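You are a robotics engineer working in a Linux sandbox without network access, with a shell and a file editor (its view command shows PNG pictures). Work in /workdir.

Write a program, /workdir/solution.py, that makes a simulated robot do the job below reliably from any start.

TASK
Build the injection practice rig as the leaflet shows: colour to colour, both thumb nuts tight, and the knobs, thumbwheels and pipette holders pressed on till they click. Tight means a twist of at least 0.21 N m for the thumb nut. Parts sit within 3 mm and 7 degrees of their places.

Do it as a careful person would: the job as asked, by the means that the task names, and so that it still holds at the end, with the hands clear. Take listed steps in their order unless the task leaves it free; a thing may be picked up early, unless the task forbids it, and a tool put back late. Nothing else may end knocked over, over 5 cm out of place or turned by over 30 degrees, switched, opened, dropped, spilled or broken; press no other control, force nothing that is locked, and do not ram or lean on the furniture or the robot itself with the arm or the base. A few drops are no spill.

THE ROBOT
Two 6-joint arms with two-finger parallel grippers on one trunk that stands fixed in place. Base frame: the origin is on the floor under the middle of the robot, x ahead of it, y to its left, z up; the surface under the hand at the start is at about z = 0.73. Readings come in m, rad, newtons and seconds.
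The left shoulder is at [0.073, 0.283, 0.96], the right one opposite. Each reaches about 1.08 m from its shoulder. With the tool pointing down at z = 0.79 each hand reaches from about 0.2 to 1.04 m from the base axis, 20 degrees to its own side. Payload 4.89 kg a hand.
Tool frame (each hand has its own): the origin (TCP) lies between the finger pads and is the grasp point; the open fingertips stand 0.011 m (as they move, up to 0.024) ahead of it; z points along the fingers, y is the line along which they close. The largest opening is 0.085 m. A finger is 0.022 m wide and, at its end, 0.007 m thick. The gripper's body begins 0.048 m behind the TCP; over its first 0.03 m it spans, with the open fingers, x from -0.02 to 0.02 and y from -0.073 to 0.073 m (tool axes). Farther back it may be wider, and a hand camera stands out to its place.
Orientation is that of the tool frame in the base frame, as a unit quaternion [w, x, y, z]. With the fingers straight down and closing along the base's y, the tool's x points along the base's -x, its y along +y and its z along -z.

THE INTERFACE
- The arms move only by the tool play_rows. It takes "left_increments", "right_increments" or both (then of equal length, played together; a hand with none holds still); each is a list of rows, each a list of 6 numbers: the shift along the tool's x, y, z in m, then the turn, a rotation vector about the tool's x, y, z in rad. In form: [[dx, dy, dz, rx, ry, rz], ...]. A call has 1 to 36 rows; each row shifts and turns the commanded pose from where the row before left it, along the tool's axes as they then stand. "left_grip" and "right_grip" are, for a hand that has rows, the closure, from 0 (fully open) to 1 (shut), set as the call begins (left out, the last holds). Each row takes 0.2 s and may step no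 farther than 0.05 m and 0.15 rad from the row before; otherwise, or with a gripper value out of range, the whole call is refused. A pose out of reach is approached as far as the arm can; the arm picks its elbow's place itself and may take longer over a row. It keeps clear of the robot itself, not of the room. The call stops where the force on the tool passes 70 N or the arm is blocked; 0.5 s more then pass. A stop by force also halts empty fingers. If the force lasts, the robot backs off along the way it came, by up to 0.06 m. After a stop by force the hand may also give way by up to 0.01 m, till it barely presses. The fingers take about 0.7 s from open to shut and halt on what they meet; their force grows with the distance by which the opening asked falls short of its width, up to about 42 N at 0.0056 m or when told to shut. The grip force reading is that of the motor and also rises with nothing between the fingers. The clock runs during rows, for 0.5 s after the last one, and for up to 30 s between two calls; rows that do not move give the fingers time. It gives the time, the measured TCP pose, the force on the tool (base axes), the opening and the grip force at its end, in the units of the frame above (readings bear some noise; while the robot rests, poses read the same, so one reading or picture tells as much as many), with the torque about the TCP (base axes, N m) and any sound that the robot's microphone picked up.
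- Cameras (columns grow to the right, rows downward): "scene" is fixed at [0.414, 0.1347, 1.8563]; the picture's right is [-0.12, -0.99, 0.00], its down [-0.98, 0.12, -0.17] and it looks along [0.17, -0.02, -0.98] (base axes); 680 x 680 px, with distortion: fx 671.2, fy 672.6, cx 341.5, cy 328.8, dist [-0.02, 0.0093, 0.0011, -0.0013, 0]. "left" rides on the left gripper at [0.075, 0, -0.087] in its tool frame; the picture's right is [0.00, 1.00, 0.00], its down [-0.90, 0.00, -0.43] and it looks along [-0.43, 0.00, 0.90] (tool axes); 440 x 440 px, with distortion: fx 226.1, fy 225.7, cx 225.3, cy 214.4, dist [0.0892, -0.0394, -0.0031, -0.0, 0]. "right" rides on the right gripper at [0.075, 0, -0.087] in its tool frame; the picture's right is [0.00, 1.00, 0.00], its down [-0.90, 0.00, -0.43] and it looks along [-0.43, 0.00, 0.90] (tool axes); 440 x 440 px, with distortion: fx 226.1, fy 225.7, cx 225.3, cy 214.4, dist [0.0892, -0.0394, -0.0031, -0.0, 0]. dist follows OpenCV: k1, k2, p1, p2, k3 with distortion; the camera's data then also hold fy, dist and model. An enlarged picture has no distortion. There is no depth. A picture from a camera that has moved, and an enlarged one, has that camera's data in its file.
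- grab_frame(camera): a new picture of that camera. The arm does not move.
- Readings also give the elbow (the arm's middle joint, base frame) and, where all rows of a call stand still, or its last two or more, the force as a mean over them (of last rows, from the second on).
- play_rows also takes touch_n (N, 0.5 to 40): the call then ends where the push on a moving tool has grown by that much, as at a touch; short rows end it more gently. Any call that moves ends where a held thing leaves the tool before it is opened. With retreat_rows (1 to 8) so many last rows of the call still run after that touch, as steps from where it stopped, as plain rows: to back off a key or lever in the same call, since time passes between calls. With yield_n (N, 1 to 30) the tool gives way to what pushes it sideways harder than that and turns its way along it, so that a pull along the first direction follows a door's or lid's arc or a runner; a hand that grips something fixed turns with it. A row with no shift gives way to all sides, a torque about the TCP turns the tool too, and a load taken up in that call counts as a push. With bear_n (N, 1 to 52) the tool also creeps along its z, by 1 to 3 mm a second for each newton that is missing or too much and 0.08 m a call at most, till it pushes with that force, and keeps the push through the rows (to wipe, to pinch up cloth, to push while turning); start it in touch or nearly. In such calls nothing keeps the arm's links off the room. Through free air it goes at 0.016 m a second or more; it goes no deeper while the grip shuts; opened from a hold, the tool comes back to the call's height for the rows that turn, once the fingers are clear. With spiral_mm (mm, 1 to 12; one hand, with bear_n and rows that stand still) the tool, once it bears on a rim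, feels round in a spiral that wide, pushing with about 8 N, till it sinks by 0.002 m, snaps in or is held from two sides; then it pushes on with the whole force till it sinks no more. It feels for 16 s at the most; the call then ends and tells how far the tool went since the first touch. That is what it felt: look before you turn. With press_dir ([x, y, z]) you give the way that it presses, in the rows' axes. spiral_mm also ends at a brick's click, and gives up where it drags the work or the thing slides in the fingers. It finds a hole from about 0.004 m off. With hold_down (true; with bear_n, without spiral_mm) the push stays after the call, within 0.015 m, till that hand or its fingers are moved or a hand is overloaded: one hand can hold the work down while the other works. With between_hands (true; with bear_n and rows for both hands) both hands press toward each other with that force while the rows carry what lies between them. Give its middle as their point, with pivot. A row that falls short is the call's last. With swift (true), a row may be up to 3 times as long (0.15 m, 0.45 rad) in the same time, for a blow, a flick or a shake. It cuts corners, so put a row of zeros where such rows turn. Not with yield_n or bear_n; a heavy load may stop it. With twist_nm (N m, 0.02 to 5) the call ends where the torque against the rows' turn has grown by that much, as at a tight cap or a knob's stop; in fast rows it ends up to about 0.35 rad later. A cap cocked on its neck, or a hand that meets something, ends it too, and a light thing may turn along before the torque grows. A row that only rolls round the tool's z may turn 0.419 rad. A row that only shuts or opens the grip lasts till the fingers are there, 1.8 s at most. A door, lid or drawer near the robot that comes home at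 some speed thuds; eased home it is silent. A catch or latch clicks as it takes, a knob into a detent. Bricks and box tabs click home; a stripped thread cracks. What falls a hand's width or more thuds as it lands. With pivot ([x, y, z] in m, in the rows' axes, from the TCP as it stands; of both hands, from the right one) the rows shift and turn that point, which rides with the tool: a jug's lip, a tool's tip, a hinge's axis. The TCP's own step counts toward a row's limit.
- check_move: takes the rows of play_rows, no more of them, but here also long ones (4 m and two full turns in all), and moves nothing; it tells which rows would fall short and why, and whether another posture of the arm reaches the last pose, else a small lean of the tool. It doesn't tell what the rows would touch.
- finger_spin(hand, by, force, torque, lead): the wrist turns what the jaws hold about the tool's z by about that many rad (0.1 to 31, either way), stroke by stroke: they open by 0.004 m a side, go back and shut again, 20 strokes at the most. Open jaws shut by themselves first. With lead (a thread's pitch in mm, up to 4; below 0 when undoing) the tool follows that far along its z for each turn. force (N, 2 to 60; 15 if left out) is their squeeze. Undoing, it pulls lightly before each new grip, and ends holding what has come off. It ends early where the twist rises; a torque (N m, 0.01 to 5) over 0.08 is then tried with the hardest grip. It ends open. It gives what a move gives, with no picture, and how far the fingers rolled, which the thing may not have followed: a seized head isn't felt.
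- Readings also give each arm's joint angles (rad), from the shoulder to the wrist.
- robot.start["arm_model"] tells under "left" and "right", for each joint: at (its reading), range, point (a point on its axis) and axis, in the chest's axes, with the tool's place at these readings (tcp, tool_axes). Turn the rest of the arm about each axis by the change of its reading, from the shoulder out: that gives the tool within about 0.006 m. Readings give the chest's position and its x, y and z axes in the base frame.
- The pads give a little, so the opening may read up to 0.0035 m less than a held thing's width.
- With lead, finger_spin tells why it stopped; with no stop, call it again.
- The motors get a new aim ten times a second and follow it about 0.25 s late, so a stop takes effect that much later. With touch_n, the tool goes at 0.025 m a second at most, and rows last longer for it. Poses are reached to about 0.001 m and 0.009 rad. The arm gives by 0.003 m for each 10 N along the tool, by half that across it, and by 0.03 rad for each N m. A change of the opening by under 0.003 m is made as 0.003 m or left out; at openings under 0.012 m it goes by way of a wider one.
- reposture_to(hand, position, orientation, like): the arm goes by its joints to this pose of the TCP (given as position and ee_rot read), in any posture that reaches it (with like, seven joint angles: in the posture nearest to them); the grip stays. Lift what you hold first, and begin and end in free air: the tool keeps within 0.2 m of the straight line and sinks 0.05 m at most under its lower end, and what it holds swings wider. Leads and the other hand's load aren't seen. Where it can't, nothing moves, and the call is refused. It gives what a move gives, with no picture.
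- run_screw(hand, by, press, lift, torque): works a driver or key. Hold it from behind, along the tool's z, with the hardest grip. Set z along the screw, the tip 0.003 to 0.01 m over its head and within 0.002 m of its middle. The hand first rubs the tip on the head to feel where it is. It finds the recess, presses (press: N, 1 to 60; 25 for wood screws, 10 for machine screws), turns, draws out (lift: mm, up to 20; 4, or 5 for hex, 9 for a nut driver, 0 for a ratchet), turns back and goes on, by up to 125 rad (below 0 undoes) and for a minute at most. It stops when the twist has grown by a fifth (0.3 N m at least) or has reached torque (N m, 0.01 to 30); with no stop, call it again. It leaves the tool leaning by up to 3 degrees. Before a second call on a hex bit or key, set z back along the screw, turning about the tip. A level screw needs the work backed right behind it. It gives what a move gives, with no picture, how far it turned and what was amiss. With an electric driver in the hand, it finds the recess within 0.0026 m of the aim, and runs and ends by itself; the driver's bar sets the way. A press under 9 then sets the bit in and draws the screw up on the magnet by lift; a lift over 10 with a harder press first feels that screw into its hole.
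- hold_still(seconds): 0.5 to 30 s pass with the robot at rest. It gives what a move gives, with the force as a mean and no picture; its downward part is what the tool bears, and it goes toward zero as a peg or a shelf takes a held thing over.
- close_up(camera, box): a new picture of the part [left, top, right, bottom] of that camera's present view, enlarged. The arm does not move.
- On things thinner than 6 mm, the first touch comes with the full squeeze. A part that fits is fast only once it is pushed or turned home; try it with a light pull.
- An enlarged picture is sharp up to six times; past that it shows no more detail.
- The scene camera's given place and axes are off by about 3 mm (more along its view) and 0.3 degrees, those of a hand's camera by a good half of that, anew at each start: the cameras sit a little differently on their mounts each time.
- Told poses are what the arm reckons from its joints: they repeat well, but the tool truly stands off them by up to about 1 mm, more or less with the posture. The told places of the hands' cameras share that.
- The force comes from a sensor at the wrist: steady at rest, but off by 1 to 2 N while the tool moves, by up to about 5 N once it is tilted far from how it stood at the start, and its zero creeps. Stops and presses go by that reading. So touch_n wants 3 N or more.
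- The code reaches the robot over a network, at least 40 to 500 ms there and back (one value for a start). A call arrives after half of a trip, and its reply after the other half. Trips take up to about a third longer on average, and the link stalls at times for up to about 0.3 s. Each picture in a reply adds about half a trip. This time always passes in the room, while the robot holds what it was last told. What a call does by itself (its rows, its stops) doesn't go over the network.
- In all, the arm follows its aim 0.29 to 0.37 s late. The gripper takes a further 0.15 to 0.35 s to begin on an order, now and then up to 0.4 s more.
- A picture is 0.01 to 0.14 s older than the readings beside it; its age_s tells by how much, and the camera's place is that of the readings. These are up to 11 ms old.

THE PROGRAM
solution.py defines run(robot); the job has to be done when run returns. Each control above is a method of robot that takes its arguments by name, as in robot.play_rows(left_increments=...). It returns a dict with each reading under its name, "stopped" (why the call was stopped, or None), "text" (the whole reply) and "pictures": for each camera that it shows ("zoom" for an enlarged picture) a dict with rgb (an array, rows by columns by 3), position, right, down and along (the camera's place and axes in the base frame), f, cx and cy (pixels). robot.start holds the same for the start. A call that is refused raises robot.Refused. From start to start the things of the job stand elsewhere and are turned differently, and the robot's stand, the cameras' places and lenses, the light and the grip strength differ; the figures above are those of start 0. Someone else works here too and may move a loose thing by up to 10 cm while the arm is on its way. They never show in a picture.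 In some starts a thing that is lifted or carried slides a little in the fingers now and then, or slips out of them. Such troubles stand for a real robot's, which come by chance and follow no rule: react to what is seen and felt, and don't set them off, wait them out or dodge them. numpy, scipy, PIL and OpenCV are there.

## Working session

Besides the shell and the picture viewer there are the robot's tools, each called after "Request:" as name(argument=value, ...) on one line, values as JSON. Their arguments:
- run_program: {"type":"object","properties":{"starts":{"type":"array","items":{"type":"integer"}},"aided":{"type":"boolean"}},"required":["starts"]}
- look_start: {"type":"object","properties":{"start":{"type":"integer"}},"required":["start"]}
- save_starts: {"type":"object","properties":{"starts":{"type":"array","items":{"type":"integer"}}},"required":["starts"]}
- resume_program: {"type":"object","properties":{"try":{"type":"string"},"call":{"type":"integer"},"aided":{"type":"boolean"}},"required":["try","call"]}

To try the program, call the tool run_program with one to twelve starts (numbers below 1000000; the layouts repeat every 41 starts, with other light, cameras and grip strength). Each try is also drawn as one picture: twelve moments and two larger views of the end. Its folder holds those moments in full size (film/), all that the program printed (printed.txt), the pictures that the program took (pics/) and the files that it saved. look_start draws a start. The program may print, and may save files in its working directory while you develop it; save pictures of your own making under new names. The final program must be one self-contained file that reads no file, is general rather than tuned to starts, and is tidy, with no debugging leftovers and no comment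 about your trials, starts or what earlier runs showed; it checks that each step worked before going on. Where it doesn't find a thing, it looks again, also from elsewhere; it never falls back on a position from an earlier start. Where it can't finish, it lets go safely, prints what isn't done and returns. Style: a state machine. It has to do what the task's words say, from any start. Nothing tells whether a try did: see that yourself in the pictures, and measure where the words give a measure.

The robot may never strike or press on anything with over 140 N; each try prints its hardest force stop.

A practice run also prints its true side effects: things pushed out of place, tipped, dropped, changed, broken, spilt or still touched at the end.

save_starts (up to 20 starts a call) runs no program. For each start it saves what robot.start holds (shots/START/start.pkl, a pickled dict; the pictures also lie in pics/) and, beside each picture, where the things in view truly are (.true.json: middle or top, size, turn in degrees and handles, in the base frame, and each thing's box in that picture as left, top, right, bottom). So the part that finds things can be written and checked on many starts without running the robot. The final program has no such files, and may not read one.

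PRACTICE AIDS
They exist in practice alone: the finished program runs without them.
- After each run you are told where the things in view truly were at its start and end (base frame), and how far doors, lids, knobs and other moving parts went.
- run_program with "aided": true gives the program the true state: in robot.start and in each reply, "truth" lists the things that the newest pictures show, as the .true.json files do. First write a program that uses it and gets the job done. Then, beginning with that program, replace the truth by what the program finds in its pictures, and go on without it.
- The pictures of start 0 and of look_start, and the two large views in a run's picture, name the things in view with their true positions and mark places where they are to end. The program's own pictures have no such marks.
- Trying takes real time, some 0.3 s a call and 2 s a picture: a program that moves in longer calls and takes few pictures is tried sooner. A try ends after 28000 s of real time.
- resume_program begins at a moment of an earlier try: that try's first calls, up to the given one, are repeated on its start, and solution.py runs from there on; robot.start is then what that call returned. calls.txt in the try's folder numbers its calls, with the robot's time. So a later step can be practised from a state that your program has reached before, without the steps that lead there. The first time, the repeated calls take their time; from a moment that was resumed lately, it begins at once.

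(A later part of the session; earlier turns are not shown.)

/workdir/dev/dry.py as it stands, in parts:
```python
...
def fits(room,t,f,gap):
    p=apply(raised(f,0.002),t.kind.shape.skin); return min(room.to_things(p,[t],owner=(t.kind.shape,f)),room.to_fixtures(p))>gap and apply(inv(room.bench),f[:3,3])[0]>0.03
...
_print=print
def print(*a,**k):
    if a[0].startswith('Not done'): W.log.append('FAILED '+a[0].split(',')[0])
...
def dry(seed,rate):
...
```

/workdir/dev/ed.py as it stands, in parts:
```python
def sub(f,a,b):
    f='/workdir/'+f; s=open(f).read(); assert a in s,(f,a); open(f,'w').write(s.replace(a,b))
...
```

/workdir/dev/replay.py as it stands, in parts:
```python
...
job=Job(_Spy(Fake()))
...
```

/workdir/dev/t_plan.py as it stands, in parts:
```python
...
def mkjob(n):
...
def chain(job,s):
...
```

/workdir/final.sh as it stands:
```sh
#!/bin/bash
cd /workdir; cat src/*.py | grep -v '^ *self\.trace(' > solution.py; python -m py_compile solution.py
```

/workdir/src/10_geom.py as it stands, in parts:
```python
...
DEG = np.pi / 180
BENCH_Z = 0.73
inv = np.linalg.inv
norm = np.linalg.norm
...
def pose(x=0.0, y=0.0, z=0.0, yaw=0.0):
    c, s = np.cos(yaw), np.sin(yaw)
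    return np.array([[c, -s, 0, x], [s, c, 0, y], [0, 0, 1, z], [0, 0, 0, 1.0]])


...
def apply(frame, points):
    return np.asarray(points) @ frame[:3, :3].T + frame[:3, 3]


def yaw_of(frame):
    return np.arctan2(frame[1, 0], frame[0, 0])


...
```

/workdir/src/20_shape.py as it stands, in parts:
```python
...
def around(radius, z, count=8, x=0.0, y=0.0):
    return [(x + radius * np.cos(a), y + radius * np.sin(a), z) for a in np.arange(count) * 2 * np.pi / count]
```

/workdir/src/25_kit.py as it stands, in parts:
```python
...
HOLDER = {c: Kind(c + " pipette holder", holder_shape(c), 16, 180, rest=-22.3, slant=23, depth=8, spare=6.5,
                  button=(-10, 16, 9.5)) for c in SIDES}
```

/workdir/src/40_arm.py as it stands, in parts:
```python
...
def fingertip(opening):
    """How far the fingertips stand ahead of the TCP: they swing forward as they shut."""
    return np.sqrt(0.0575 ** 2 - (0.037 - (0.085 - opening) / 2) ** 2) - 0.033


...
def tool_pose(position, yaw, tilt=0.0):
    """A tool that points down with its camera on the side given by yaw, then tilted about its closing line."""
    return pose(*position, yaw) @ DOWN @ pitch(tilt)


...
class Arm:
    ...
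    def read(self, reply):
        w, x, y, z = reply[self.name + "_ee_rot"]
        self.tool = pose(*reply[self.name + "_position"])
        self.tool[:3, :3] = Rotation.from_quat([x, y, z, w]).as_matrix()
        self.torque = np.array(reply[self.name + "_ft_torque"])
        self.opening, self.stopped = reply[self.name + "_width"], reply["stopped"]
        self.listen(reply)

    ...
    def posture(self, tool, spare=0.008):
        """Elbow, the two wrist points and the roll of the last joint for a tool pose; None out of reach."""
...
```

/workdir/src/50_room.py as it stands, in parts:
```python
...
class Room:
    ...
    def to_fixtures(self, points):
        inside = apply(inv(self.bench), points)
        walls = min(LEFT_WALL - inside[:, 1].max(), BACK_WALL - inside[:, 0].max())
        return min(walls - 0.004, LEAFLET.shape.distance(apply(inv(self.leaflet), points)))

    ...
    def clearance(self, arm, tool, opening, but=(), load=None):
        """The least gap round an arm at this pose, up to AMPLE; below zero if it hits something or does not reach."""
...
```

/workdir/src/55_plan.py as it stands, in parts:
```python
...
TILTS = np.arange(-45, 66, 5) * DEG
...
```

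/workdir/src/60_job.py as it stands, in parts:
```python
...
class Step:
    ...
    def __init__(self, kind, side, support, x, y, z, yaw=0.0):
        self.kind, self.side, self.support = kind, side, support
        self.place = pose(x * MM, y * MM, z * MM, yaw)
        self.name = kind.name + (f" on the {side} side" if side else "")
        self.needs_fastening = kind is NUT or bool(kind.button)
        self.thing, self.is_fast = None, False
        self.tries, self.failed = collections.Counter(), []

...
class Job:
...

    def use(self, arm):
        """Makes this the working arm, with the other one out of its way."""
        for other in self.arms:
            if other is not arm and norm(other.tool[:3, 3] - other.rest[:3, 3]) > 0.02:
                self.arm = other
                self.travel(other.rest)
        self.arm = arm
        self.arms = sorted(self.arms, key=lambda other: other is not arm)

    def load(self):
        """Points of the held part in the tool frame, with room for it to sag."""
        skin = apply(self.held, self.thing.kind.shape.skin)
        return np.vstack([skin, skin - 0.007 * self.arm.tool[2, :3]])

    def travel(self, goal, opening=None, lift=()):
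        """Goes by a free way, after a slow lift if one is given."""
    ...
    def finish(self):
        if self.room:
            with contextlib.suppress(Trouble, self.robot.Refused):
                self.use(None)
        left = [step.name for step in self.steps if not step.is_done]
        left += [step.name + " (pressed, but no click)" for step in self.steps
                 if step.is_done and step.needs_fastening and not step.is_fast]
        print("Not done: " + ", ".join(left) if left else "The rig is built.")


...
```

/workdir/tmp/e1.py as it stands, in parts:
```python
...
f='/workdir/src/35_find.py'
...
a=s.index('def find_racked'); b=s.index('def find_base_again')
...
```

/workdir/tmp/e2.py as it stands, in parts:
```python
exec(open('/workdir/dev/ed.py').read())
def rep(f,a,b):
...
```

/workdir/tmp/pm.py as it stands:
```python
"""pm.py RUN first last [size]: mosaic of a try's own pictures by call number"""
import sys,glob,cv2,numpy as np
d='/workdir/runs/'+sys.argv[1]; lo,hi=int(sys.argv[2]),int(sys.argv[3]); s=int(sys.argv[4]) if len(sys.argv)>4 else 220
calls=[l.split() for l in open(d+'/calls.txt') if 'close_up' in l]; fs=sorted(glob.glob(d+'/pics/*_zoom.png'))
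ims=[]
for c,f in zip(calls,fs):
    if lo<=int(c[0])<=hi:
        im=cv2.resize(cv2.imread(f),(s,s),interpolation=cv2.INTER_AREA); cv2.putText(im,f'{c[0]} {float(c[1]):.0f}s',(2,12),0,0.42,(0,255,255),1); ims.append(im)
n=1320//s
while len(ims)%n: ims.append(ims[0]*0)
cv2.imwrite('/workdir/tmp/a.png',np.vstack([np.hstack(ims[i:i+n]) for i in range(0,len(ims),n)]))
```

```bash
cd /workdir; python tmp/pm.py 041_start340 48 80 264; cat src/55_plan.py; sed -n '/def plan(self)/,/def take(self)/p' src/60_job.py | head -48
```

```text
# ---------------------------------------------------------------- choosing how to take a part

HOVER = 0.05
TILTS = np.arange(-45, 66, 5) * DEG
QUARTERS = np.arange(4) * np.pi / 2


class Pinch:
    """Two opposite sides of a part, as a frame in it whose y runs from the one to the other and whose z is about up."""

    def __init__(self, kind, turn):
        self.frame = pose(*kind.shape.middle) @ turn
        self.half = norm(turn[:3, :3].T * kind.half, axis=1).round(5)
        self.width = 2 * self.half[1]
        self.touched = tuple((np.abs(turn[2, :3]) * kind.half[2] if kind.is_round else self.half).round(5))
        if kind.is_round and abs(turn[2, 1]) > 0.5:
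            self.width = kind.shape.skin[:, 2].max() + 0.0007
            self.frame[2, 3] = self.width / 2
        self.is_upright = turn[2, 2] > 0.5
        self.deepest = kind.shape.middle[2] - kind.grip if self.is_upright else min(self.half[2] - 0.002, 0.01)

    @classmethod
    def all_of(cls, kind, frame, step):
        """The pinches that a part offers as it lies; on a round one, so many degrees apart."""
        up = frame[2, :3]
        first = np.arctan2(up[1], up[0]) if kind.is_round else 0
        turns = [pose(yaw=first + yaw) for yaw in (np.arange(0, 360, step) * DEG if kind.is_round else QUARTERS)]
        turns += [pose(yaw=first) @ twist([0, 0, 0, roll, 0, 0]) for roll in QUARTERS[1::2]]
        turns = [turn @ pitch(quarter) for turn in turns for quarter in QUARTERS]
        return [cls(kind, turn) for turn in turns if up @ turn[:3, 2] > 0.55 and abs(up @ turn[:3, 1]) < 0.68]


@functools.lru_cache(maxsize=None)
def pinching_tool(width, touched, tilt, shift, depth):
    """The tool in a pinch's frame, with the fingertips' lower corner so deep; and the pads' overlap with the part."""
    tool = DOWN @ pitch(tilt)
    corner = np.array([-0.011 * np.sign(tilt), 0, fingertip(width)])
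    tool[:3, 3] = shift - apply(tool, corner * (min(0.7, 2 * abs(tilt)), 1, 1))[0], 0, -depth - apply(tool, corner)[2]
    grid = np.array(list(itertools.product(np.linspace(-1, 1, 13), [0], np.linspace(-1, 1, 5))))
    face = apply(inv(tool), grid * touched)
    return tool, np.minimum(0.011 - np.abs(face[:, 0]), corner[2] - face[:, 2]).max()


class Grasp:
    """A way to take a part: the tool in its frame, the opening and direction for coming in, and a spot to put it."""

    def __init__(self, arm, pinch, tool, skew, opening):
        self.arm, self.pinch, self.width, self.opening = arm, pinch, pinch.width, min(opening, FULL_OPENING)
        self.tool = pinch.frame @ about(tool[:3, 3] + fingertip(pinch.width) * tool[:3, 2], pose(yaw=skew)) @ tool
        self.held = inv(pinch.frame @ tool)
        self.way = self.spot = None

    def turn_in_part(self, angle):
        self.pinch.frame, self.tool = pose(yaw=angle) @ self.pinch.frame, pose(yaw=angle) @ self.tool
        self.held = self.held @ pose(yaw=-angle)

    def backed(self, frame, distance):
        return pose(*(distance * self.way)) @ frame @ self.tool


def crowding(gap):
    return 1 - min(gap, 0.008) / 0.008


class Planner:
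    """Finds a grasp that brings a part straight to its seat, or else to a free spot where it lies better."""

    def __init__(self, room, arms, thing, seat=None, failed=()):
        self.room, self.arms, self.thing, self.kind = room, arms, thing, thing.kind
        self.seat, self.failed = seat, failed
        self.seat_costs = {}

    def way_in(self, grasp, frame):
        """How crowded it is round a grasp, and the direction from which the hand comes; None if it cannot get there."""
        tool = frame @ grasp.tool

        def gap(shift):
            return self.room.clearance(grasp.arm, pose(*shift) @ tool, grasp.opening, [self.thing])

        if gap(0 * UP) > 0.0005:
            steep = UP - tool[:3, 1] * tool[2, 1]
            for way in (steep / norm(steep), -tool[:3, 2]):
                least = min(gap(way * distance) for distance in (0.005, 0.025, HOVER))
                if least > 0.0005:
                    return crowding(least), way
        return None

    def ways_on(self, arm, held, opening):
        """The turns in which the held part can stand on its seat, each after its cost; best first."""
        kind, ways = self.kind, []
        first = yaw_of(self.seat) - tool_angles(self.seat @ inv(held))[0]
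        for turn in first + np.arange(0, 360, 15) * DEG if kind.is_round else (0,):
            tool = raised(self.seat, kind.spare + 0.001) @ pose(yaw=turn) @ inv(held)
            gaps = (self.room.clearance(arm, raised(tool, height), opening, [self.thing])
                    for height in (0, 0.007, kind.depth + 0.03))
            if next(gaps) > 0 and (gap := min(gaps)) > 0.001:
                ways.append((crowding(gap) + 0.1 * abs(arm.posture(tool)[3]), turn))
        return sorted(ways)

    def choices(self, frame, purpose, limit):
        """The grasps that cost less than the limit for a purpose, cheapest first, whether there is room or not."""
        kind, priced = self.kind, []
        skews = [0] if kind.is_round else np.array([0, -10, 10, -20, 20]) * DEG
        ways = [(25 * abs(shift) + 40 * rise + 3 * abs(skew) + 25 * (0.014 - room), shift, rise, skew, room)
                for shift in (0, -0.005, 0.005, -0.01, 0.01, -0.02, 0.02) for rise in (0, 0.003, 0.007, 0.013)
                for skew in skews for room in (0.014, 0.007)]
        is_cramped = self.room.to_fixtures(apply(frame, kind.shape.skin)) < 0.05
        for pinch, tilt in itertools.product(Pinch.all_of(kind, frame, 5 if is_cramped else 15), TILTS):
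            hand = frame @ pinch.frame @ pitch(-tilt)
            price = 0.5 * lean_of(hand) + abs(hand[2, 1]) + 5 * abs(pinch.width - 2 * kind.half[:2].min())
            price += sum(apart(hand, tool) < 0.05 and norm(untwist(inv(hand @ DOWN) @ tool)[3:]) < 0.4
                         for tool in self.failed)
            if lean_of(hand) > 66 * DEG or price > limit or purpose(pinch, tilt, 0, 0) == np.inf:
                continue
            for cost, shift, rise, skew, room in ways:
                tool, bite = pinching_tool(pinch.width, pinch.touched, tilt, shift, pinch.deepest - rise)
                span = pinch.width / np.cos(skew) + 0.022 * abs(np.tan(skew))
                cost += price + purpose(pinch, tilt, shift, skew) + 80 * max(0.008 - bite, 0)
                if bite > 0.003 and span + 0.006 < FULL_OPENING and cost < limit:
                    priced += [(cost + 0.2 * i, arm, pinch, tool, skew, span + room) for i, arm in enumerate(self.arms)]
        return sorted(priced, key=lambda choice: choice[0])

    def grasps(self, frame, purpose, sequel, limit):
        """The grasps for which there is room, about best first; sequel gives the cost of what follows."""
        ready = []
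        for number, (cost, *choice) in enumerate(self.choices(frame, purpose, limit)):
            while ready and ready[0][0] < cost + 0.3:
                yield heapq.heappop(ready)[2]
            grasp = Grasp(*choice)
            posture = grasp.arm.posture(frame @ grasp.tool)
            found = posture and sequel(grasp) < np.inf and self.way_in(grasp, frame)
            if found and hand_shape(round(grasp.width / MM) + 4).distance(apply(grasp.held, self.kind.shape.skin)) > 0:
                grasp.way = found[1]
                heapq.heappush(ready, (cost + found[0] + sequel(grasp) + 0.05 * abs(posture[3]), number, grasp))
        yield from (grasp for _, _, grasp in sorted(ready))

    def direct(self, frame, limit=1.3):
        """A grasp with which the part can go straight onto its seat."""
        costs = self.seat_costs

        def purpose(pinch, tilt, shift, skew):
            suits = pinch.is_upright and abs(tilt) <= self.kind.slant and not skew and not (shift and self.kind is NUT)
            has_button = self.kind.button and not self.kind.is_round
            off_centre = abs(shift * pinch.frame[0, 0] - self.kind.button[0]) if has_button else 0
            return abs(tilt) + 50 * off_centre if suits else np.inf

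        def sequel(grasp):
            key = grasp.arm, *grasp.held[:3, 2 * self.kind.is_round:].round(5).ravel()
            if key not in costs:
                ways = [(0, 0)] if self.seat is None else self.ways_on(grasp.arm, grasp.held, grasp.width + 0.008)
                costs[key] = ways[0][0] if ways else np.inf
            return costs[key]

        return next(self.grasps(frame, purpose, sequel, limit), None)

    def lie(self, grasp, is_turning):
        """The part as it would lie on the bench's origin after this grasp: as it was, or rolled by a quarter turn."""
        turn = grasp.pinch.frame
        if is_turning:
            turn = turn @ pitch(-np.sign(turn[:3, 0] @ grasp.tool[:3, 2]) * np.pi / 2)
        lie = upended(self.kind.up if turn[2, 2] > 0.5 else turn[:3, 2]) @ pose(*-self.kind.shape.middle)
        return raised(lie, BENCH_Z - apply(lie, self.kind.shape.skin)[:, 2].min())

    def shifting(self, frame, is_turning, limit=3):
        """Grasps that can put the part down elsewhere: as it lies, or rolled by a quarter turn towards upright."""
        def purpose(pinch, tilt, *_):
            if not is_turning:
                return 0.5 * abs(tilt) + 0.5 * (1 - pinch.frame[2, 2]) - 0.5 * (1 - round(frame[2, 2]))
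            after, rise = tilt - np.sign(tilt) * np.pi / 2, -np.sign(tilt) * pinch.frame[2, 0] - pinch.frame[2, 2]
            if rise > 0.5 and TILTS[0] - 0.01 < after < TILTS[-1] + 0.01:
                return 2 * abs(max(tilt, after) - 55 * DEG) + 0.15 * pinch.half[0] / pinch.half[2] - 0.5 * abs(tilt)
            return np.inf

        def sequel(grasp):
            hand = apply(self.lie(grasp, is_turning) @ inv(grasp.held), hand_shape(round(grasp.width / MM)).skin)
            return 0 if hand[:, 2].min() > BENCH_Z + 0.0015 else np.inf

        return self.grasps(frame, purpose, sequel, limit)

    def is_handy(self, frame):
        """Whether the next move would be an easy one for a part that lay so."""
        if frame[2, 2] > 0.5:
            slacks = (pose(0.008, 0, 0, 0.1), pose(-0.004, 0.007), pose(-0.004, -0.007, 0, -0.1))
            return all(self.direct(about(frame[:3, 3], slack) @ frame, 0.8) for slack in slacks)
        return next(self.shifting(frame, True, 1.3), None) is not None

    def free_spot(self, grasp, is_turning=False):
        """A clear place on the bench, roomy and near, where this grasp can put the part and the next can take it."""
        room, lie, now = self.room, self.lie(grasp, is_turning), self.thing.frame @ inv(grasp.held)
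        size = norm(apply(lie, self.kind.shape.skin)[:, :2], axis=1).max()
        wanted = size + (0.03 if lie[2, 2] > 0.5 and not is_turning else 0.08)
        places = []
        for x, y in itertools.product(np.arange(0.08, 0.5, 0.03), np.arange(0.04, 0.66, 0.03)):
            place = apply(room.bench, [(x, y, 0.002)])
            gap = min(room.to_things(place, [self.thing], wanted), room.to_fixtures(place), x - 0.02)
            if gap > min(size, 0.045) + 0.01:
                places.append((norm(place[0, :2] - now[:2, 3]) - 20 * gap, *place[0, :2]))
        facing = tool_angles(now)[0] - tool_angles(lie @ inv(grasp.held))[0]
        skin = apply(grasp.held, self.kind.shape.skin)

        def has_room(spot):
            tools = (raised(spot @ inv(grasp.held), height) for height in (0, HOVER))
            return all(room.clearance(grasp.arm, tool, grasp.width + 0.012, [self.thing], skin) > 0.005
                       for tool in tools)

        def spots(left):
            while left:
                _, x, y = min(left)
                yield from (pose(x, y, 0, facing + turn * DEG) @ lie for turn in (0, 45, -45, 90, -90, 180))
                left = [place for place in left if np.hypot(place[1] - x, place[2] - y) > 0.07]

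        return next(filter(self.is_handy, itertools.islice(filter(has_room, spots(places)), 48)), None)

    def relay(self):
        """A grasp and a spot that leave the part nearer to upright, or at least easier to take."""
        frame = self.thing.frame
        for is_turning in (True, False) if frame[2, 2] < 0.7 else (False,):
            for grasp in itertools.islice(self.shifting(frame, is_turning), 0, 24, 4):
                grasp.spot = self.free_spot(grasp, is_turning)
                if grasp.spot is not None:
                    return grasp
        return None

    def drag(self):
        """For a part that no grasp gets at: an arm, its pose with the shut fingertips on it, and a way to draw it."""
        room, thing, shape = self.room, self.thing, self.kind.shape
        skin = apply(raised(thing.frame, 0.002), shape.skin)
        top = np.array([*thing.centre[:2], apply(thing.frame, shape.hulls[0])[:, 2].max()])

        def gap(way):
            return min(room.to_things(skin + way, [thing]), room.to_fixtures(skin + way))

        def is_free(arm, tool, *shifts):
            return all(room.clearance(arm, pose(*shift) @ tool, 0, [thing]) > 0.003 for shift in shifts)

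        points = top + np.array([(0, 0, 0), *around(0.55 * self.kind.half[:2].min(), 0, 4)])
        hands = ((arm, tool_pose(point, yaw, tilt) @ pose(0.011 * np.sign(tilt), 0, -fingertip(0)))
                 for tilt in sorted(TILTS, key=abs) for point in points
                 for yaw in np.arange(0, 360, 10) * DEG for arm in self.arms)
        hands = list(itertools.islice((hand for hand in hands if is_free(*hand, 0 * UP, 0.025 * UP)), 40))
        ways = np.vstack([around(length, 0, 24) for length in (0.03, 0.06, 0.1, 0.14)])
        ways = ways[apply(inv(room.bench), top + ways)[:, 0] > 0.06]
        for way in sorted(ways, key=lambda way: 0.3 * way[0] - gap(way)):
            path = np.linspace(0 * way, way, 9)[1:]
            for arm, tool in hands if min(map(gap, path)) > min(gap(0 * way), 0.002) - 0.001 else ():
                if is_free(arm, tool, *path, way + 0.025 * UP):
                    return arm, tool, way
        return None
    def plan(self):
        """Chooses how to take the part, or else a neighbour that is in the way."""
        step, thing = self.step, self.thing
        height = self.height_on_seat(step)
        if height < 0.0025 and (step.is_fast or step.tries["press"] > 1 or not step.needs_fastening):
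            return self.accept
        if step.kind.button and height < step.kind.spare + 0.002 and self.tried("press") < 3:
            return self.press
        planner = self.planner(thing)
        self.grasp = planner.direct(thing.frame) or planner.relay()
        skin = np.vstack([apply(frame, thing.kind.shape.skin) for frame in (thing.frame, self.seat(step))])
        gaps = {s.thing: s.kind.shape.distance(apply(inv(s.thing.frame), skin)) for s in self.steps
                if not (s.is_done or s.thing.lost or s is step)}
        for other in sorted(gaps, key=gaps.get):
            if self.grasp is None and gaps[other] < 0.03:
                self.thing, self.grasp = other, self.planner(other).relay()
        self.trace('plan')
        if self.grasp:
            return self.approach
        return self.drag if self.tried("drag") < 7 else self.give_up

    def drag(self):
        """Draws the part out of a tight place with the fingertips."""
        thing = self.thing = self.step.thing
        found = self.planner(thing).drag()
        self.trace('drag', way=found and found[2], ang=found and np.array(tool_angles(found[1])) / DEG)
        if found:
            arm, tool, way = found
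            self.use(arm)
            self.travel(raised(tool, 0.025), 0)
            arm.feel(0.031, 4)
            start = arm.tool
            arm.bear(6, [start] * 2 + arm.course(start, pose(*way) @ start, 0.006))
            self.trace('dragged', shift=untwist(inv(tool) @ start), force=arm.force)
            thing.frame = pose(*(arm.tool - start)[:2, 3]) @ thing.frame
            arm.move(raised(arm.tool, 0.03), first_step=0.015)
        self.examine(thing.frame)
        return self.next_step

    def approach(self):
        """Goes over the part and looks whether it still lies there."""
        thing, grasp, kind = self.thing, self.grasp, self.thing.kind
        self.use(grasp.arm)
        self.step.failed.append(thing.frame @ grasp.tool)
        self.travel(grasp.backed(thing.frame, HOVER), grasp.opening)
        self.step.failed.pop()
        views = [self.arm.look_at(thing.surroundings(0.012))]
        matches = find_near(views, kind, thing.frame, 0.02, self.room.known(thing))
```

View /workdir/tmp/a.png

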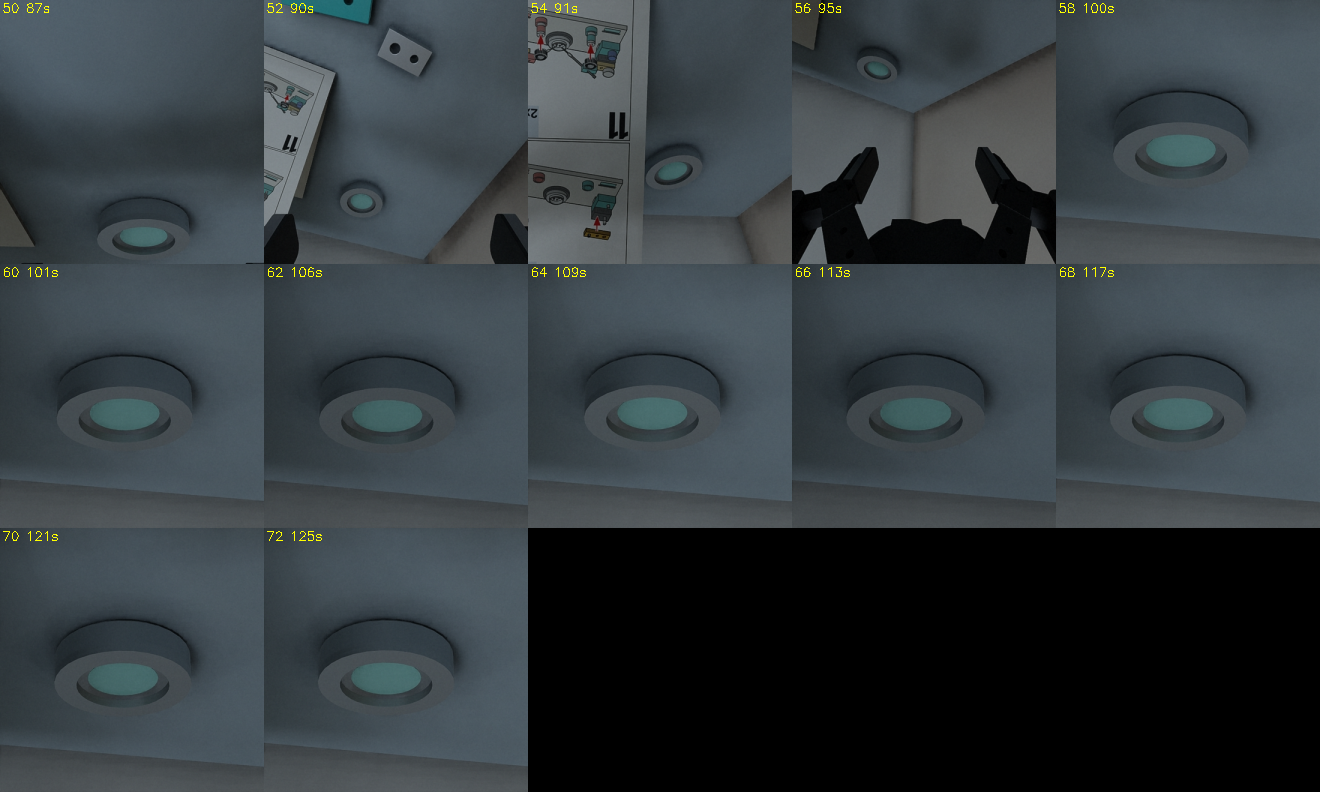

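Request:
save_starts(starts=[340])

```text
shots/340: start.pkl, pics/000_scene.true.json, pics/000_right.true.json, pics/000_left.true.json
```

```bash
cd /workdir && grep -n "def insert_shape" -A12 src/25_kit.py; cat dev/dry2.sh; wc -l dev/dry.py; cat dev/resume.py; grep -l "dragged" runs/*/trace.txt
```

```text
61:def insert_shape():
62-    shape = puck(29, 14, "grey", 28.8)
63-    shape.circle(0, 0, 14, 19.7)
64-    shape.circle(0, 0, 11, 14.9)
65-    return shape
66-
67-
68-def dish_shape():
69-    shape = Shape()
70-    shape.circle(0, 0, 12, 18.9)
71-    shape.circle(0, 0, 10, 18.9)
72-    for x, y, z in around(9, 2.2, 6):
73-        shape.circle(x, y, z, 2.95)
#!/bin/bash
# dry2.sh rate first last
cd /workdir; timeout 570 python dev/dry.py $1 $(seq $2 2 $3) > tmp/o1 2>&1 & timeout 570 python dev/dry.py $1 $(seq $(($2+1)) 2 $3) > tmp/o2 2>&1; wait; cat tmp/o1 tmp/o2 | sort -n -s
85 dev/dry.py
"""resume.py RUNPREFIX STATE STEPSUBSTR [nth] [stop=...] [extra.py]: builds solution.py resuming there; prints try and call"""
import sys,glob,os,subprocess
d=sorted(glob.glob('/workdir/runs/'+sys.argv[1]+'*'))[0]
rows=[l.split() for l in open(d+'/states.txt')]
rest=sys.argv[4:]; nth=[int(a) for a in rest if a.lstrip('-').isdigit()]
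hits=[r for r in rows if r[1]==sys.argv[2] and sys.argv[3] in r[2]]
r=hits[nth[0] if nth else 0]
txt=f'\n_RESUME = ({r[0]}, {r[1]!r}, {r[3]!r})\n'
for a in rest:
    if a.startswith('stop='): txt+=f'_STOP = {a[5:]!r}\n'
    if a.endswith('.py'): txt+=open(a).read()
open('/workdir/tmp/resume_part.py','w').write(txt)
subprocess.run(['/workdir/build.sh','dev/hook.py','tmp/resume_part.py'])
print(os.path.basename(d),'call',r[0],r[1],r[2],len(hits),'hits')
runs/029_start12/trace.txt
runs/035_start53/trace.txt
```

```bash
cd /workdir && cat dev/dry.py; cat > tmp/r340.py <<'EOF'
import sys
sys.argv=['x','041_start340','47']
exec(open('/workdir/dev/replay.py').read())
np.set_printoptions(precision=3,suppress=True)
print([a.shoulder for a in job.arms], job.room.bench[:3,3],yaw_of(job.room.bench)/DEG, apply(inv(job.room.bench),job.room.leaflet[:3,3]))
th=job.steps[0].thing; th.frame=pose(1.155,0.289,BENCH_Z)
print('bench xy',apply(inv(job.room.bench),th.centre),'leaflet',apply(inv(job.room.leaflet),th.centre))
for back in (0.016,0.02,0.024,0.028):
  for arm in job.arms:
    res=[]
    for tilt in TILTS:
      for yaw in np.arange(0,360,5)*DEG:
        tool=tool_pose([1.155-back,0.289,0.744],yaw,tilt)@pose(0.011*np.sign(tilt),0,-fingertip(0))
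        if arm.posture(tool): res.append((round(job.room.clearance(arm,tool,0,[th]),3),round(tilt/DEG),round(yaw/DEG)))
    print(back,arm.name,len(res),sorted(res)[-4:])
EOF
python tmp/r340.py; grep "dragged\| drag " runs/029_start12/trace.txt runs/035_start53/trace.txt | cut -c1-220; sed -n '/def leaflet_shape/,/return/p' src/25_kit.py
```

```text
# dry run: python dev/dry.py DROPRATE seed...   (seed<26: true layout; else layout seed%26 with parts shuffled among places of all layouts)
import sys,os
os.environ['OMP_NUM_THREADS']=os.environ['OPENBLAS_NUM_THREADS']='1'
_main=__name__; __name__='x'; exec(open('/workdir/dev/t_plan.py').read())
np.set_printoptions(precision=3,suppress=True,linewidth=170)
class M:
    def __init__(s,kind,frame,merit=0.9): s.frame,s.merit,s.extent,s.evidence,s.centre=frame,merit,100,merit,apply(frame,kind.shape.middle)
W=Rb()
find_near=lambda v,k,f,*a:[M(k,f)]
find_held=lambda v,k,t,h:M(k,t@h)
refined=lambda v,k,f,*a,**kw:M(k,f)
settled=lambda v,k,m,kn:m.frame
def find_anyhow(v,k,mid,half,known,g=()):
    f=W.true.get(W.job.thing,W.job.thing.frame)
    return [M(k,f,0.9 if np.abs(apply(f,k.shape.middle)-mid)[:2].max()<half+0.001 else 0.1)]
Arm.look=lambda s,b=None:None
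def lying(kind,x,y,rng,upright=False):
    u=rng.random()
    turn=upended(kind.up) if upright or u<0.4 else DOWN if u<0.55 and kind not in (RISER,*BARREL.values(),*HOLDER.values(),*COARSE.values(),GOLD) else twist([0,0,0,rng.choice([-1,1])*np.pi/2,0,0])
    if kind in (INSERT,DISH,*COARSE.values()) and abs(turn[2,2])<0.5: turn=np.eye(4)
    f=pose(x,y,0,rng.uniform(-3.14,3.14))@turn@pose(*-kind.shape.middle)
    return raised(f,BENCH_Z-apply(f,kind.shape.skin)[:,2].min())
def fits(room,t,f,gap):
    p=apply(raised(f,0.002),t.kind.shape.skin); return min(room.to_things(p,[t],owner=(t.kind.shape,f)),room.to_fixtures(p))>gap and apply(inv(room.bench),f[:3,3])[0]>0.03
def play(s,poses,opening=None,**o):
    job=W.job; st=job.state.__name__; W.calls+=1; W.rows+=len(poses); s.stopped=None
    if W.calls>1500: raise RuntimeError('endless')
    if any(s.posture(p,0) is None for p in poses): W.log.append('UNREACH:'+st)
    if opening is not None:
        grips=st in ('take','screw','tighten') and opening<job.grasp.width
        s.opening=job.grasp.width if grips else min(opening,FULL_OPENING)
    if st in ('carry','set_down') and job.held is not None and len(poses)>6 and not o:
        W.high.append(max(apply(p@job.held,job.thing.kind.shape.skin)[:,2].min() for p in poses)-BENCH_Z)
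        if W.rng.random()<W.rate:
            s.tool=poses[W.rng.integers(len(poses))]
            for i in range(999):
                f=lying(job.thing.kind,*(s.tool[:2,3]+W.rng.normal(size=2)*(0.03+0.001*i)),W.rng)
                if fits(job.room,job.thing,f,0.0005): break
            W.true[job.thing]=f; W.log.append(f'drop:{job.thing.kind.name.split()[-1]}{f[2,2]:.0f}'); s.opening=0; raise Dropped('slip')
    s.tool=poses[-1]
    if 'touch_n' in o: s.tool=raised(s.tool,{'insert':0.003,'set_down':0.002,'press':0.004,'drag':0.006}.get(st,0))
    if st=='push': s.clicked=True
    s.torque=np.array([0,0,0.35*(st=='tighten')])
    return not ('twist_nm' in o)
Arm.play=play
_ex=Job.examine
def examine(s,g,*a):
    r=_ex(s,g,*a)
    if r: W.true.pop(s.thing,None)
    return r
Job.examine=examine
def trace(s,tag,**k):
    if tag=='TROUBLE' and str(k['why'])!='slip':
        W.log.append(f'T[{s.state.__name__}:{s.thing.kind.name.split()[-1]}:{k["why"]}]')
    if tag in ('set down','drag'): W.log.append(tag[:4])
Job.trace=trace
_print=print
def print(*a,**k):
    if a[0].startswith('Not done'): W.log.append('FAILED '+a[0].split(',')[0])
PLACES=np.array([apply(inv(B[n]),t['centre']) for n in range(26) for t in truth_of(n)[1:] if t['name'] in NAMES])
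import faulthandler
def dry(seed,rate):
    faulthandler.dump_traceback_later(200,exit=True)
    job=W.job=mkjob(seed%26); room=job.room; job.robot.Refused=KeyError; rng=W.rng=np.random.default_rng(seed); W.rate=rate; W.true={}; W.log=[]; W.calls=W.rows=0; W.high=[]
    loose=[s.thing for s in job.steps if s.kind not in HOLDER.values() and (seed>25 or s.thing.lost)]
    for t in loose: t.lost=True
    for t in loose:
        while t.lost:
            t.frame=lying(t.kind,*(apply(room.bench,rng.choice(PLACES))[:2]+rng.normal(size=2)*0.012),rng,True)
            t.lost=not (fits(room,t,t.frame,0.016) and room.to_fixtures(apply(t.frame,t.kind.shape.skin))>0.028 and norm(t.frame[:2,3])<1.13)
    for a in job.arms: a.tool=a.rest
    job.state=job.next_step; t0=time.process_time()
    try: job.run()
    except RuntimeError: W.log.append('ENDLESS '+job.step.name)
    log=[k if (n:=len(list(g)))==1 else f'{k}x{n}' for k,g in itertools.groupby(W.log)]
    _print(seed,f'{time.process_time()-t0:.0f}s rows {W.rows} high {np.mean(W.high)*1000:.0f}/{max(W.high)*1000:.0f}',' '.join(log)[:420],flush=True)
def topview(job,name='/workdir/tmp/a.png',extra=()):
    im=np.full((900,1000,3),255,np.uint8); I=inv(job.room.bench)
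    P=lambda p: np.c_[850-apply(I,p)[:,1]*1000,850-apply(I,p)[:,0]*1000].astype(np.int32)
    cv2.rectangle(im,(28,30),(850,850),(0,0,0))
    for sh,f,c in [(t.kind.shape,t.frame,(0,0,255) if t is job.thing else (90,90,90)) for t in job.room.others()]+[(LEAFLET.shape,job.room.leaflet,(200,0,0)),*extra]:
        for h in sh.hulls: cv2.polylines(im,[cv2.convexHull(P(apply(f,h)))],True,c)
    cv2.imwrite(name,cv2.resize(im,None,fx=0.7,fy=0.7,interpolation=cv2.INTER_AREA))
if _main=='__main__':
    for seed in sys.argv[2:]: dry(int(seed),float(sys.argv[1]))
[array([0.06, 0.42, 0.96]), array([ 0.06, -0.42,  0.96])] [ 0.396 -0.272  0.73 ] -6.857165263579732 [ 0.536  0.359 -0.   ]
bench xy [0.687 0.648 0.007] leaflet [0.15  0.29  0.007]
0.016 left 0 []
0.016 right 0 []
0.02 left 0 []
0.02 right 0 []
0.024 left 0 []
0.024 right 0 []
0.028 left 4 [(np.float64(-0.052), 60, 340), (np.float64(-0.038), 65, 345), (np.float64(-0.035), 60, 345), (np.float64(-0.032), 55, 345)]
0.028 right 0 []
runs/029_start12/trace.txt:    3 drag way=[-0.12 0.07 0.00] ang=[-170.0 -40.0]
runs/029_start12/trace.txt:    4 dragged shift [1.1 1.8 1.5 -0.4 0.3 0.3] force=[2.6 -0.8 5.2]
runs/035_start53/trace.txt:    5 drag way=[-0.05 0.03 0.00] ang=[-170.0 -30.0]
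runs/035_start53/trace.txt:    6 dragged shift [1.4 -0.6 3.5 0.1 -0.0 0.0] force=[1.8 -1.9 5.6]
def leaflet_shape():
    """The leaflet on its stand, from the middle of its lower edge; it leans back along x."""
    shape = Shape(8.0)
    shape.line((0, -211, 2), (0, 211, 2))
    for y in (-211, 211):
        shape.line((0, y, 2), (154, y, 259))
    shape.solid(False, (79, 0, 129), (2, 211, 151), np.arctan2(154, 259), 200)
    shape.box(0, 160, -211, 211, 0, 3)
    return shape
```

```bash
cd /workdir && for d in runs/03[0-6]_* runs/029_*; do [ -f $d/states.txt ] && awk -v d=$d '{ if ($2=="search" && p2=="approach") print d, $1, $3; p2=p1; p1=$2 }' $d/states.txt; done; sed -n 1,40p dev/t_plan.py
```

```text
runs/031_start17 278 gold_arm_on_the_teal_side
runs/031_start17 584 teal_barrel_on_the_teal_side
runs/031_start20 159 fine_drive_on_the_teal_side
runs/031_start20 588 red_barrel_on_the_red_side
runs/031_start3 219 gold_arm_on_the_teal_side
runs/031_start3 380 thumb_nut_on_the_teal_side
runs/031_start3 428 thumb_nut_on_the_teal_side
runs/031_start3 502 thumb_nut_on_the_teal_side
runs/031_start3 1207 thumb_nut_on_the_teal_side
runs/031_start6 290 gold_arm_on_the_teal_side
runs/034_start11 188 gold_arm_on_the_teal_side
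runs/034_start18 50 stage_insert
runs/035_start42 50 stage_insert
runs/035_start47 363 teal_barrel_on_the_teal_side
runs/035_start47 398 teal_barrel_on_the_teal_side
runs/035_start51 117 red_coarse_drive_on_the_red_side
runs/035_start53 441 thumbwheel_on_the_teal_side
runs/036_start57 49 stage_insert
runs/036_start60 50 stage_insert
runs/036_start61 75 riser_on_the_teal_side
runs/029_start12 459 thumbwheel_on_the_teal_side
UPTO='60'
exec(open('/workdir/dev/core.py').read())
NAMES={'riser block':RISER,'fine drive':FINE,'gold holder arm':GOLD,'teal coarse drive':COARSE['teal'],'red coarse drive':COARSE['red'],'teal injector barrel':BARREL['teal'],'red injector barrel':BARREL['red'],'round stage insert':INSERT,'practice dish':DISH,'thumb nut':NUT,'blue drive knob':KNOB,'black injector thumbwheel':WHEEL,'injection rig base':BASE}
B=pickle.load(open('/workdir/tmp/bench.pkl','rb'));LF=pickle.load(open('/workdir/tmp/leaf.pkl','rb'))
class Rb: pass
Job.trace=lambda *a,**k:None
def mkjob(n):
    rb=Rb(); rb.start=pickle.load(open(f'/workdir/shots/{n}/start.pkl','rb')); job=Job(rb)
    room=job.room=Room(B[n],LF[n]); room.things=[Thing(NAMES[t['name']],pose(*t['centre'][:2],BENCH_Z,t['yaw']*DEG)) for t in truth_of(n) if t['name'] in NAMES]
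    job.base=room.things[0]
    if np.sin(yaw_of(job.base.frame))>0: job.base.frame=job.base.frame@pose(yaw=np.pi)
    rack=Thing(RACK,job.base.frame@pose(0.01,0.135)); room.things.append(rack)
    room.things+=[Thing(k,rack.frame@pose(yaw=f)@pose(-0.097,0,0.06)@pitch(4*DEG)) for k,f in zip(HOLDER.values(),(0,np.pi))]
    spare=list(room.things)
    for s in job.steps:
        c=[t for t in spare if t.kind is s.kind]
        if c: s.thing=min(c,key=lambda t: SIDES.get(s.side,0)*t.frame[1,3]); spare.remove(s.thing)
        else: s.thing=Thing(s.kind,np.eye(4),True); room.things.append(s.thing)
    return job
def chain(job,s):
    out=''
    for i in range(6):
        job.step=s; job.thing=s.thing; st=job.plan(); g=job.grasp
        if g is None:
            d=job.planner(s.thing).drag()
            if d is None: return out+'NONE'
            s.thing.frame=pose(*d[2])@s.thing.frame; out+=f'drag{np.round(d[2][:2]*100)}{np.round(np.array(tool_angles(d[1]))/DEG)}'; continue
        job.arms.sort(key=lambda a:a is not g.arm)
        t=lean_of(job.thing.frame@g.tool@DOWN)/DEG
        out+=g.arm.name[0].upper()+(f'{t:.0f}' if t>1 else '')+('n' if job.thing is not s.thing else '')
        if g.spot is None: return out
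        job.thing.frame=g.spot; out+='>'
    return out+'LOOP'
if __name__=='__main__':
  for n in map(int,sys.argv[1:]):
    job=mkjob(n); out=[]; t0=time.time()
    for s in job.steps:
        t1=time.time()
        out.append('-' if s.thing.lost else chain(job,s)+(f'({time.time()-t1:.0f}s)' if time.time()-t1>4 else ''))
        s.thing.frame=job.seat(s); s.thing.seated=True; s.thing.lost=False
```

```bash
cd /workdir && cat > dev/t_moved.py <<'EOF'
"""t_moved.py part: how often a part that was moved by 5 to 10 cm towards the back or the wall can still be fetched"""
import sys
part=int(sys.argv[1]); __name__='x'; exec(open('/workdir/dev/dry.py').read())
tot=collections.Counter(); bad=collections.Counter(); cases=[]
for n in range(part,26,2):
    rng=np.random.default_rng(n); job=mkjob(n); room=job.room; frames={t:t.frame for t in room.things}
    for i,s in enumerate(job.steps):
        if s.thing.lost or s.kind in HOLDER.values(): continue
        key='insert' if i==0 else 'other'
        for k in range(24 if i==0 else 2):
            for t in frames: t.frame=frames[t]
            a=rng.uniform(0,6.283); f=pose(*(rng.uniform(0.05,0.1)*np.array([np.cos(a),np.sin(a)])))@s.thing.frame
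            if not fits(room,s.thing,f,0.01): continue
            tot[key]+=1
            far=min(norm((f[:3,3]-arm.shoulder)[:2]) for arm in job.arms)
            if far<0.9 and room.to_fixtures(apply(f,s.kind.shape.skin))>0.05: continue
            s.thing.frame=f; s.tries.clear(); r=chain(job,s)
            if 'NONE' in r or 'LOOP' in r:
                bad[key]+=1; cases.append((n,i,f)); _print(n,s.kind.name,f'far {far:.3f} leaflet',apply(inv(room.leaflet),f[:3,3])[:2],r[-20:],flush=True)
_print(tot,bad); pickle.dump(cases,open(f'/workdir/tmp/moved{part}.pkl','wb'))
EOF
(timeout 570 python dev/t_moved.py 0 > tmp/ra.txt 2>&1 & timeout 570 python dev/t_moved.py 1 > tmp/rb.txt 2>&1; wait); cat tmp/ra.txt tmp/rb.txt
```

```text
12 stage insert far 1.104 leaflet [0.161 0.28 ] NONE
12 stage insert far 1.112 leaflet [0.169 0.317] NONE
12 stage insert far 1.080 leaflet [0.136 0.342] NONE
12 stage insert far 1.122 leaflet [0.179 0.292] NONE
12 stage insert far 1.075 leaflet [0.131 0.336] NONE
Counter({'other': 210, 'insert': 128}) Counter({'insert': 5})
Counter({'other': 212, 'insert': 102}) Counter()
```

```bash
cd /workdir && cat > tmp/e3.py <<'EOF'
exec(open('/workdir/dev/ed.py').read())
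sub('src/55_plan.py','''        points = top + np.array([(0, 0, 0), *around(0.55 * self.kind.half[:2].min(), 0, 4)])
        hands = ((arm, tool_pose(point, yaw, tilt) @ pose(0.011 * np.sign(tilt), 0, -fingertip(0)))
                 for tilt in sorted(TILTS, key=abs) for point in points
''','''        radius = self.kind.half[:2].min()
        inner, outer = [(0, 0, 0), *around(0.55 * radius, 0, 4)], around(max(0.55 * radius, radius - 0.005), 0, 8)
        hands = ((arm, tool_pose(top + point, yaw, tilt) @ pose(0.011 * np.sign(tilt), 0, -fingertip(0)))
                 for points in (inner, outer) for tilt in sorted(TILTS, key=abs) for point in points
''')
sub('src/60_job.py','''        if self.room:
            with contextlib.suppress(Trouble, self.robot.Refused):
                self.use(None)
''','''        for arm in self.arms if self.room else ():
            with contextlib.suppress(Trouble, self.robot.Refused):
                self.park(arm)
''')
sub('src/60_job.py','''    def use(self, arm):
        """Makes this the working arm, with the other one out of its way."""
        for other in self.arms:
            if other is not arm and norm(other.tool[:3, 3] - other.rest[:3, 3]) > 0.02:
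                self.arm = other
                self.travel(other.rest)
        self.arm = arm
        self.arms = sorted(self.arms, key=lambda other: other is not arm)
''','''    def park(self, arm):
        if norm(arm.tool[:3, 3] - arm.rest[:3, 3]) > 0.02:
            self.arm = arm
            self.travel(arm.rest)

    def use(self, arm):
        """Makes this the working arm, with the other one out of its way."""
        other = next(other for other in self.arms if other is not arm)
        self.park(other)
        self.arm, self.arms = arm, [arm, other]
''')
EOF
python tmp/e3.py; grep -n "def around" -A4 src/*.py; cat > tmp/m2.py <<'EOF'
import sys
__name__='x'; exec(open('/workdir/dev/dry.py').read())
for n,i,f in pickle.load(open('/workdir/tmp/moved0.pkl','rb')):
    job=mkjob(n); s=job.steps[i]; s.thing.frame=f; t=time.time(); _print(n,f[:2,3],chain(job,s),round(time.time()-t))
EOF
python tmp/m2.py
```

```text
src/20_shape.py:115:def around(radius, z, count=8, x=0.0, y=0.0):
src/20_shape.py-116-    return [(x + radius * np.cos(a), y + radius * np.sin(a), z) for a in np.arange(count) * 2 * np.pi / count]
12 [1.157 0.295] NONE 4
12 [1.169 0.332] NONE 3
12 [1.139 0.36 ] drag[-14.   0.][20. 55.]L15 4
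12 [1.176 0.306] NONE 3
12 [1.133 0.354] drag[-14.   4.][20. 50.]L25>L 10
```

```bash
cd /workdir && python - <<'EOF'
exec(open('/workdir/dev/ed.py').read())
sub('src/60_job.py','''kind.name + (f" on the {side} side" if side else "")''','''kind.name + (f" on the {side} side" if side and side not in kind.name else "")''')
EOF
dev/dry2.sh 0.04 0 13 | cut -c1-200; ./final.sh; awk 'length>120' solution.py | wc -l
```

```text
Traceback (most recent call last):
  File "/workdir/dev/dry.py", line 85, in <module>
    for seed in sys.argv[2:]: dry(int(seed),float(sys.argv[1]))
                              ~~~^^^^^^^^^^^^^^^^^^^^^^^^^^^^^^
  File "/workdir/dev/dry.py", line 73, in dry
    try: job.run()
         ~~~~~~~^^
  File "/workdir/src/60_job.py", line 56, in run
    self.state = self.state()
                 ~~~~~~~~~~^^
  File "/workdir/src/60_job.py", line 448, in push
    self.trace('pushed', short=self.short() * 1000, force=arm.force, shift=untwist(inv(self.home()) @ arm.tool))
                                                          ^^^^^^^^^
AttributeError: 'Arm' object has no attribute 'force'
Traceback (most recent call last):
  File "/workdir/dev/dry.py", line 85, in <module>
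    for seed in sys.argv[2:]: dry(int(seed),float(sys.argv[1]))
                              ~~~^^^^^^^^^^^^^^^^^^^^^^^^^^^^^^
  File "/workdir/dev/dry.py", line 73, in dry
    try: job.run()
         ~~~~~~~^^
  File "/workdir/src/60_job.py", line 56, in run
    self.state = self.state()
                 ~~~~~~~~~~^^
  File "/workdir/src/60_job.py", line 448, in push
    self.trace('pushed', short=self.short() * 1000, force=arm.force, shift=untwist(inv(self.home()) @ arm.tool))
                                                          ^^^^^^^^^
AttributeError: 'Arm' object has no attribute 'force'
0
```

```bash
cd /workdir && sed -i 's/^Arm.play=play/Arm.play=play; Arm.force=0/' dev/dry.py && grep -n "\.force" solution.py; dev/dry2.sh 0.04 0 13 | cut -c1-200; cp solution.py tmp/final_v4.py
```

```text
0 24s rows 1977 high 101/140 set x2
1 33s rows 2348 high 112/145 set  drop:thumbwheel-1 drop:thumbwheel0 set 
2 23s rows 2392 high 102/193 set x3 drop:thumbwheel-1 set x2
3 45s rows 2540 high 102/194 drop:riser0 set  drop:riser0 set x4
4 21s rows 2035 high 103/174 set x3
5 29s rows 2401 high 103/196 set x2 drop:holder1x2 set 
6 31s rows 1884 high 119/192 set 
7 41s rows 2743 high 105/164 drop:insert1 drop:arm0 set x2 drop:holder0 set x2
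8 23s rows 2018 high 106/158 set x3
9 25s rows 1919 high 104/155 set 
10 15s rows 1864 high 107/140 set 
11 19s rows 2214 high 113/320 set x3 drop:holder1
12 18s rows 2352 high 91/167 drag set x2 drop:nut0 set x2
13 13s rows 2210 high 103/173 set x2 drop:drive1 set 
```

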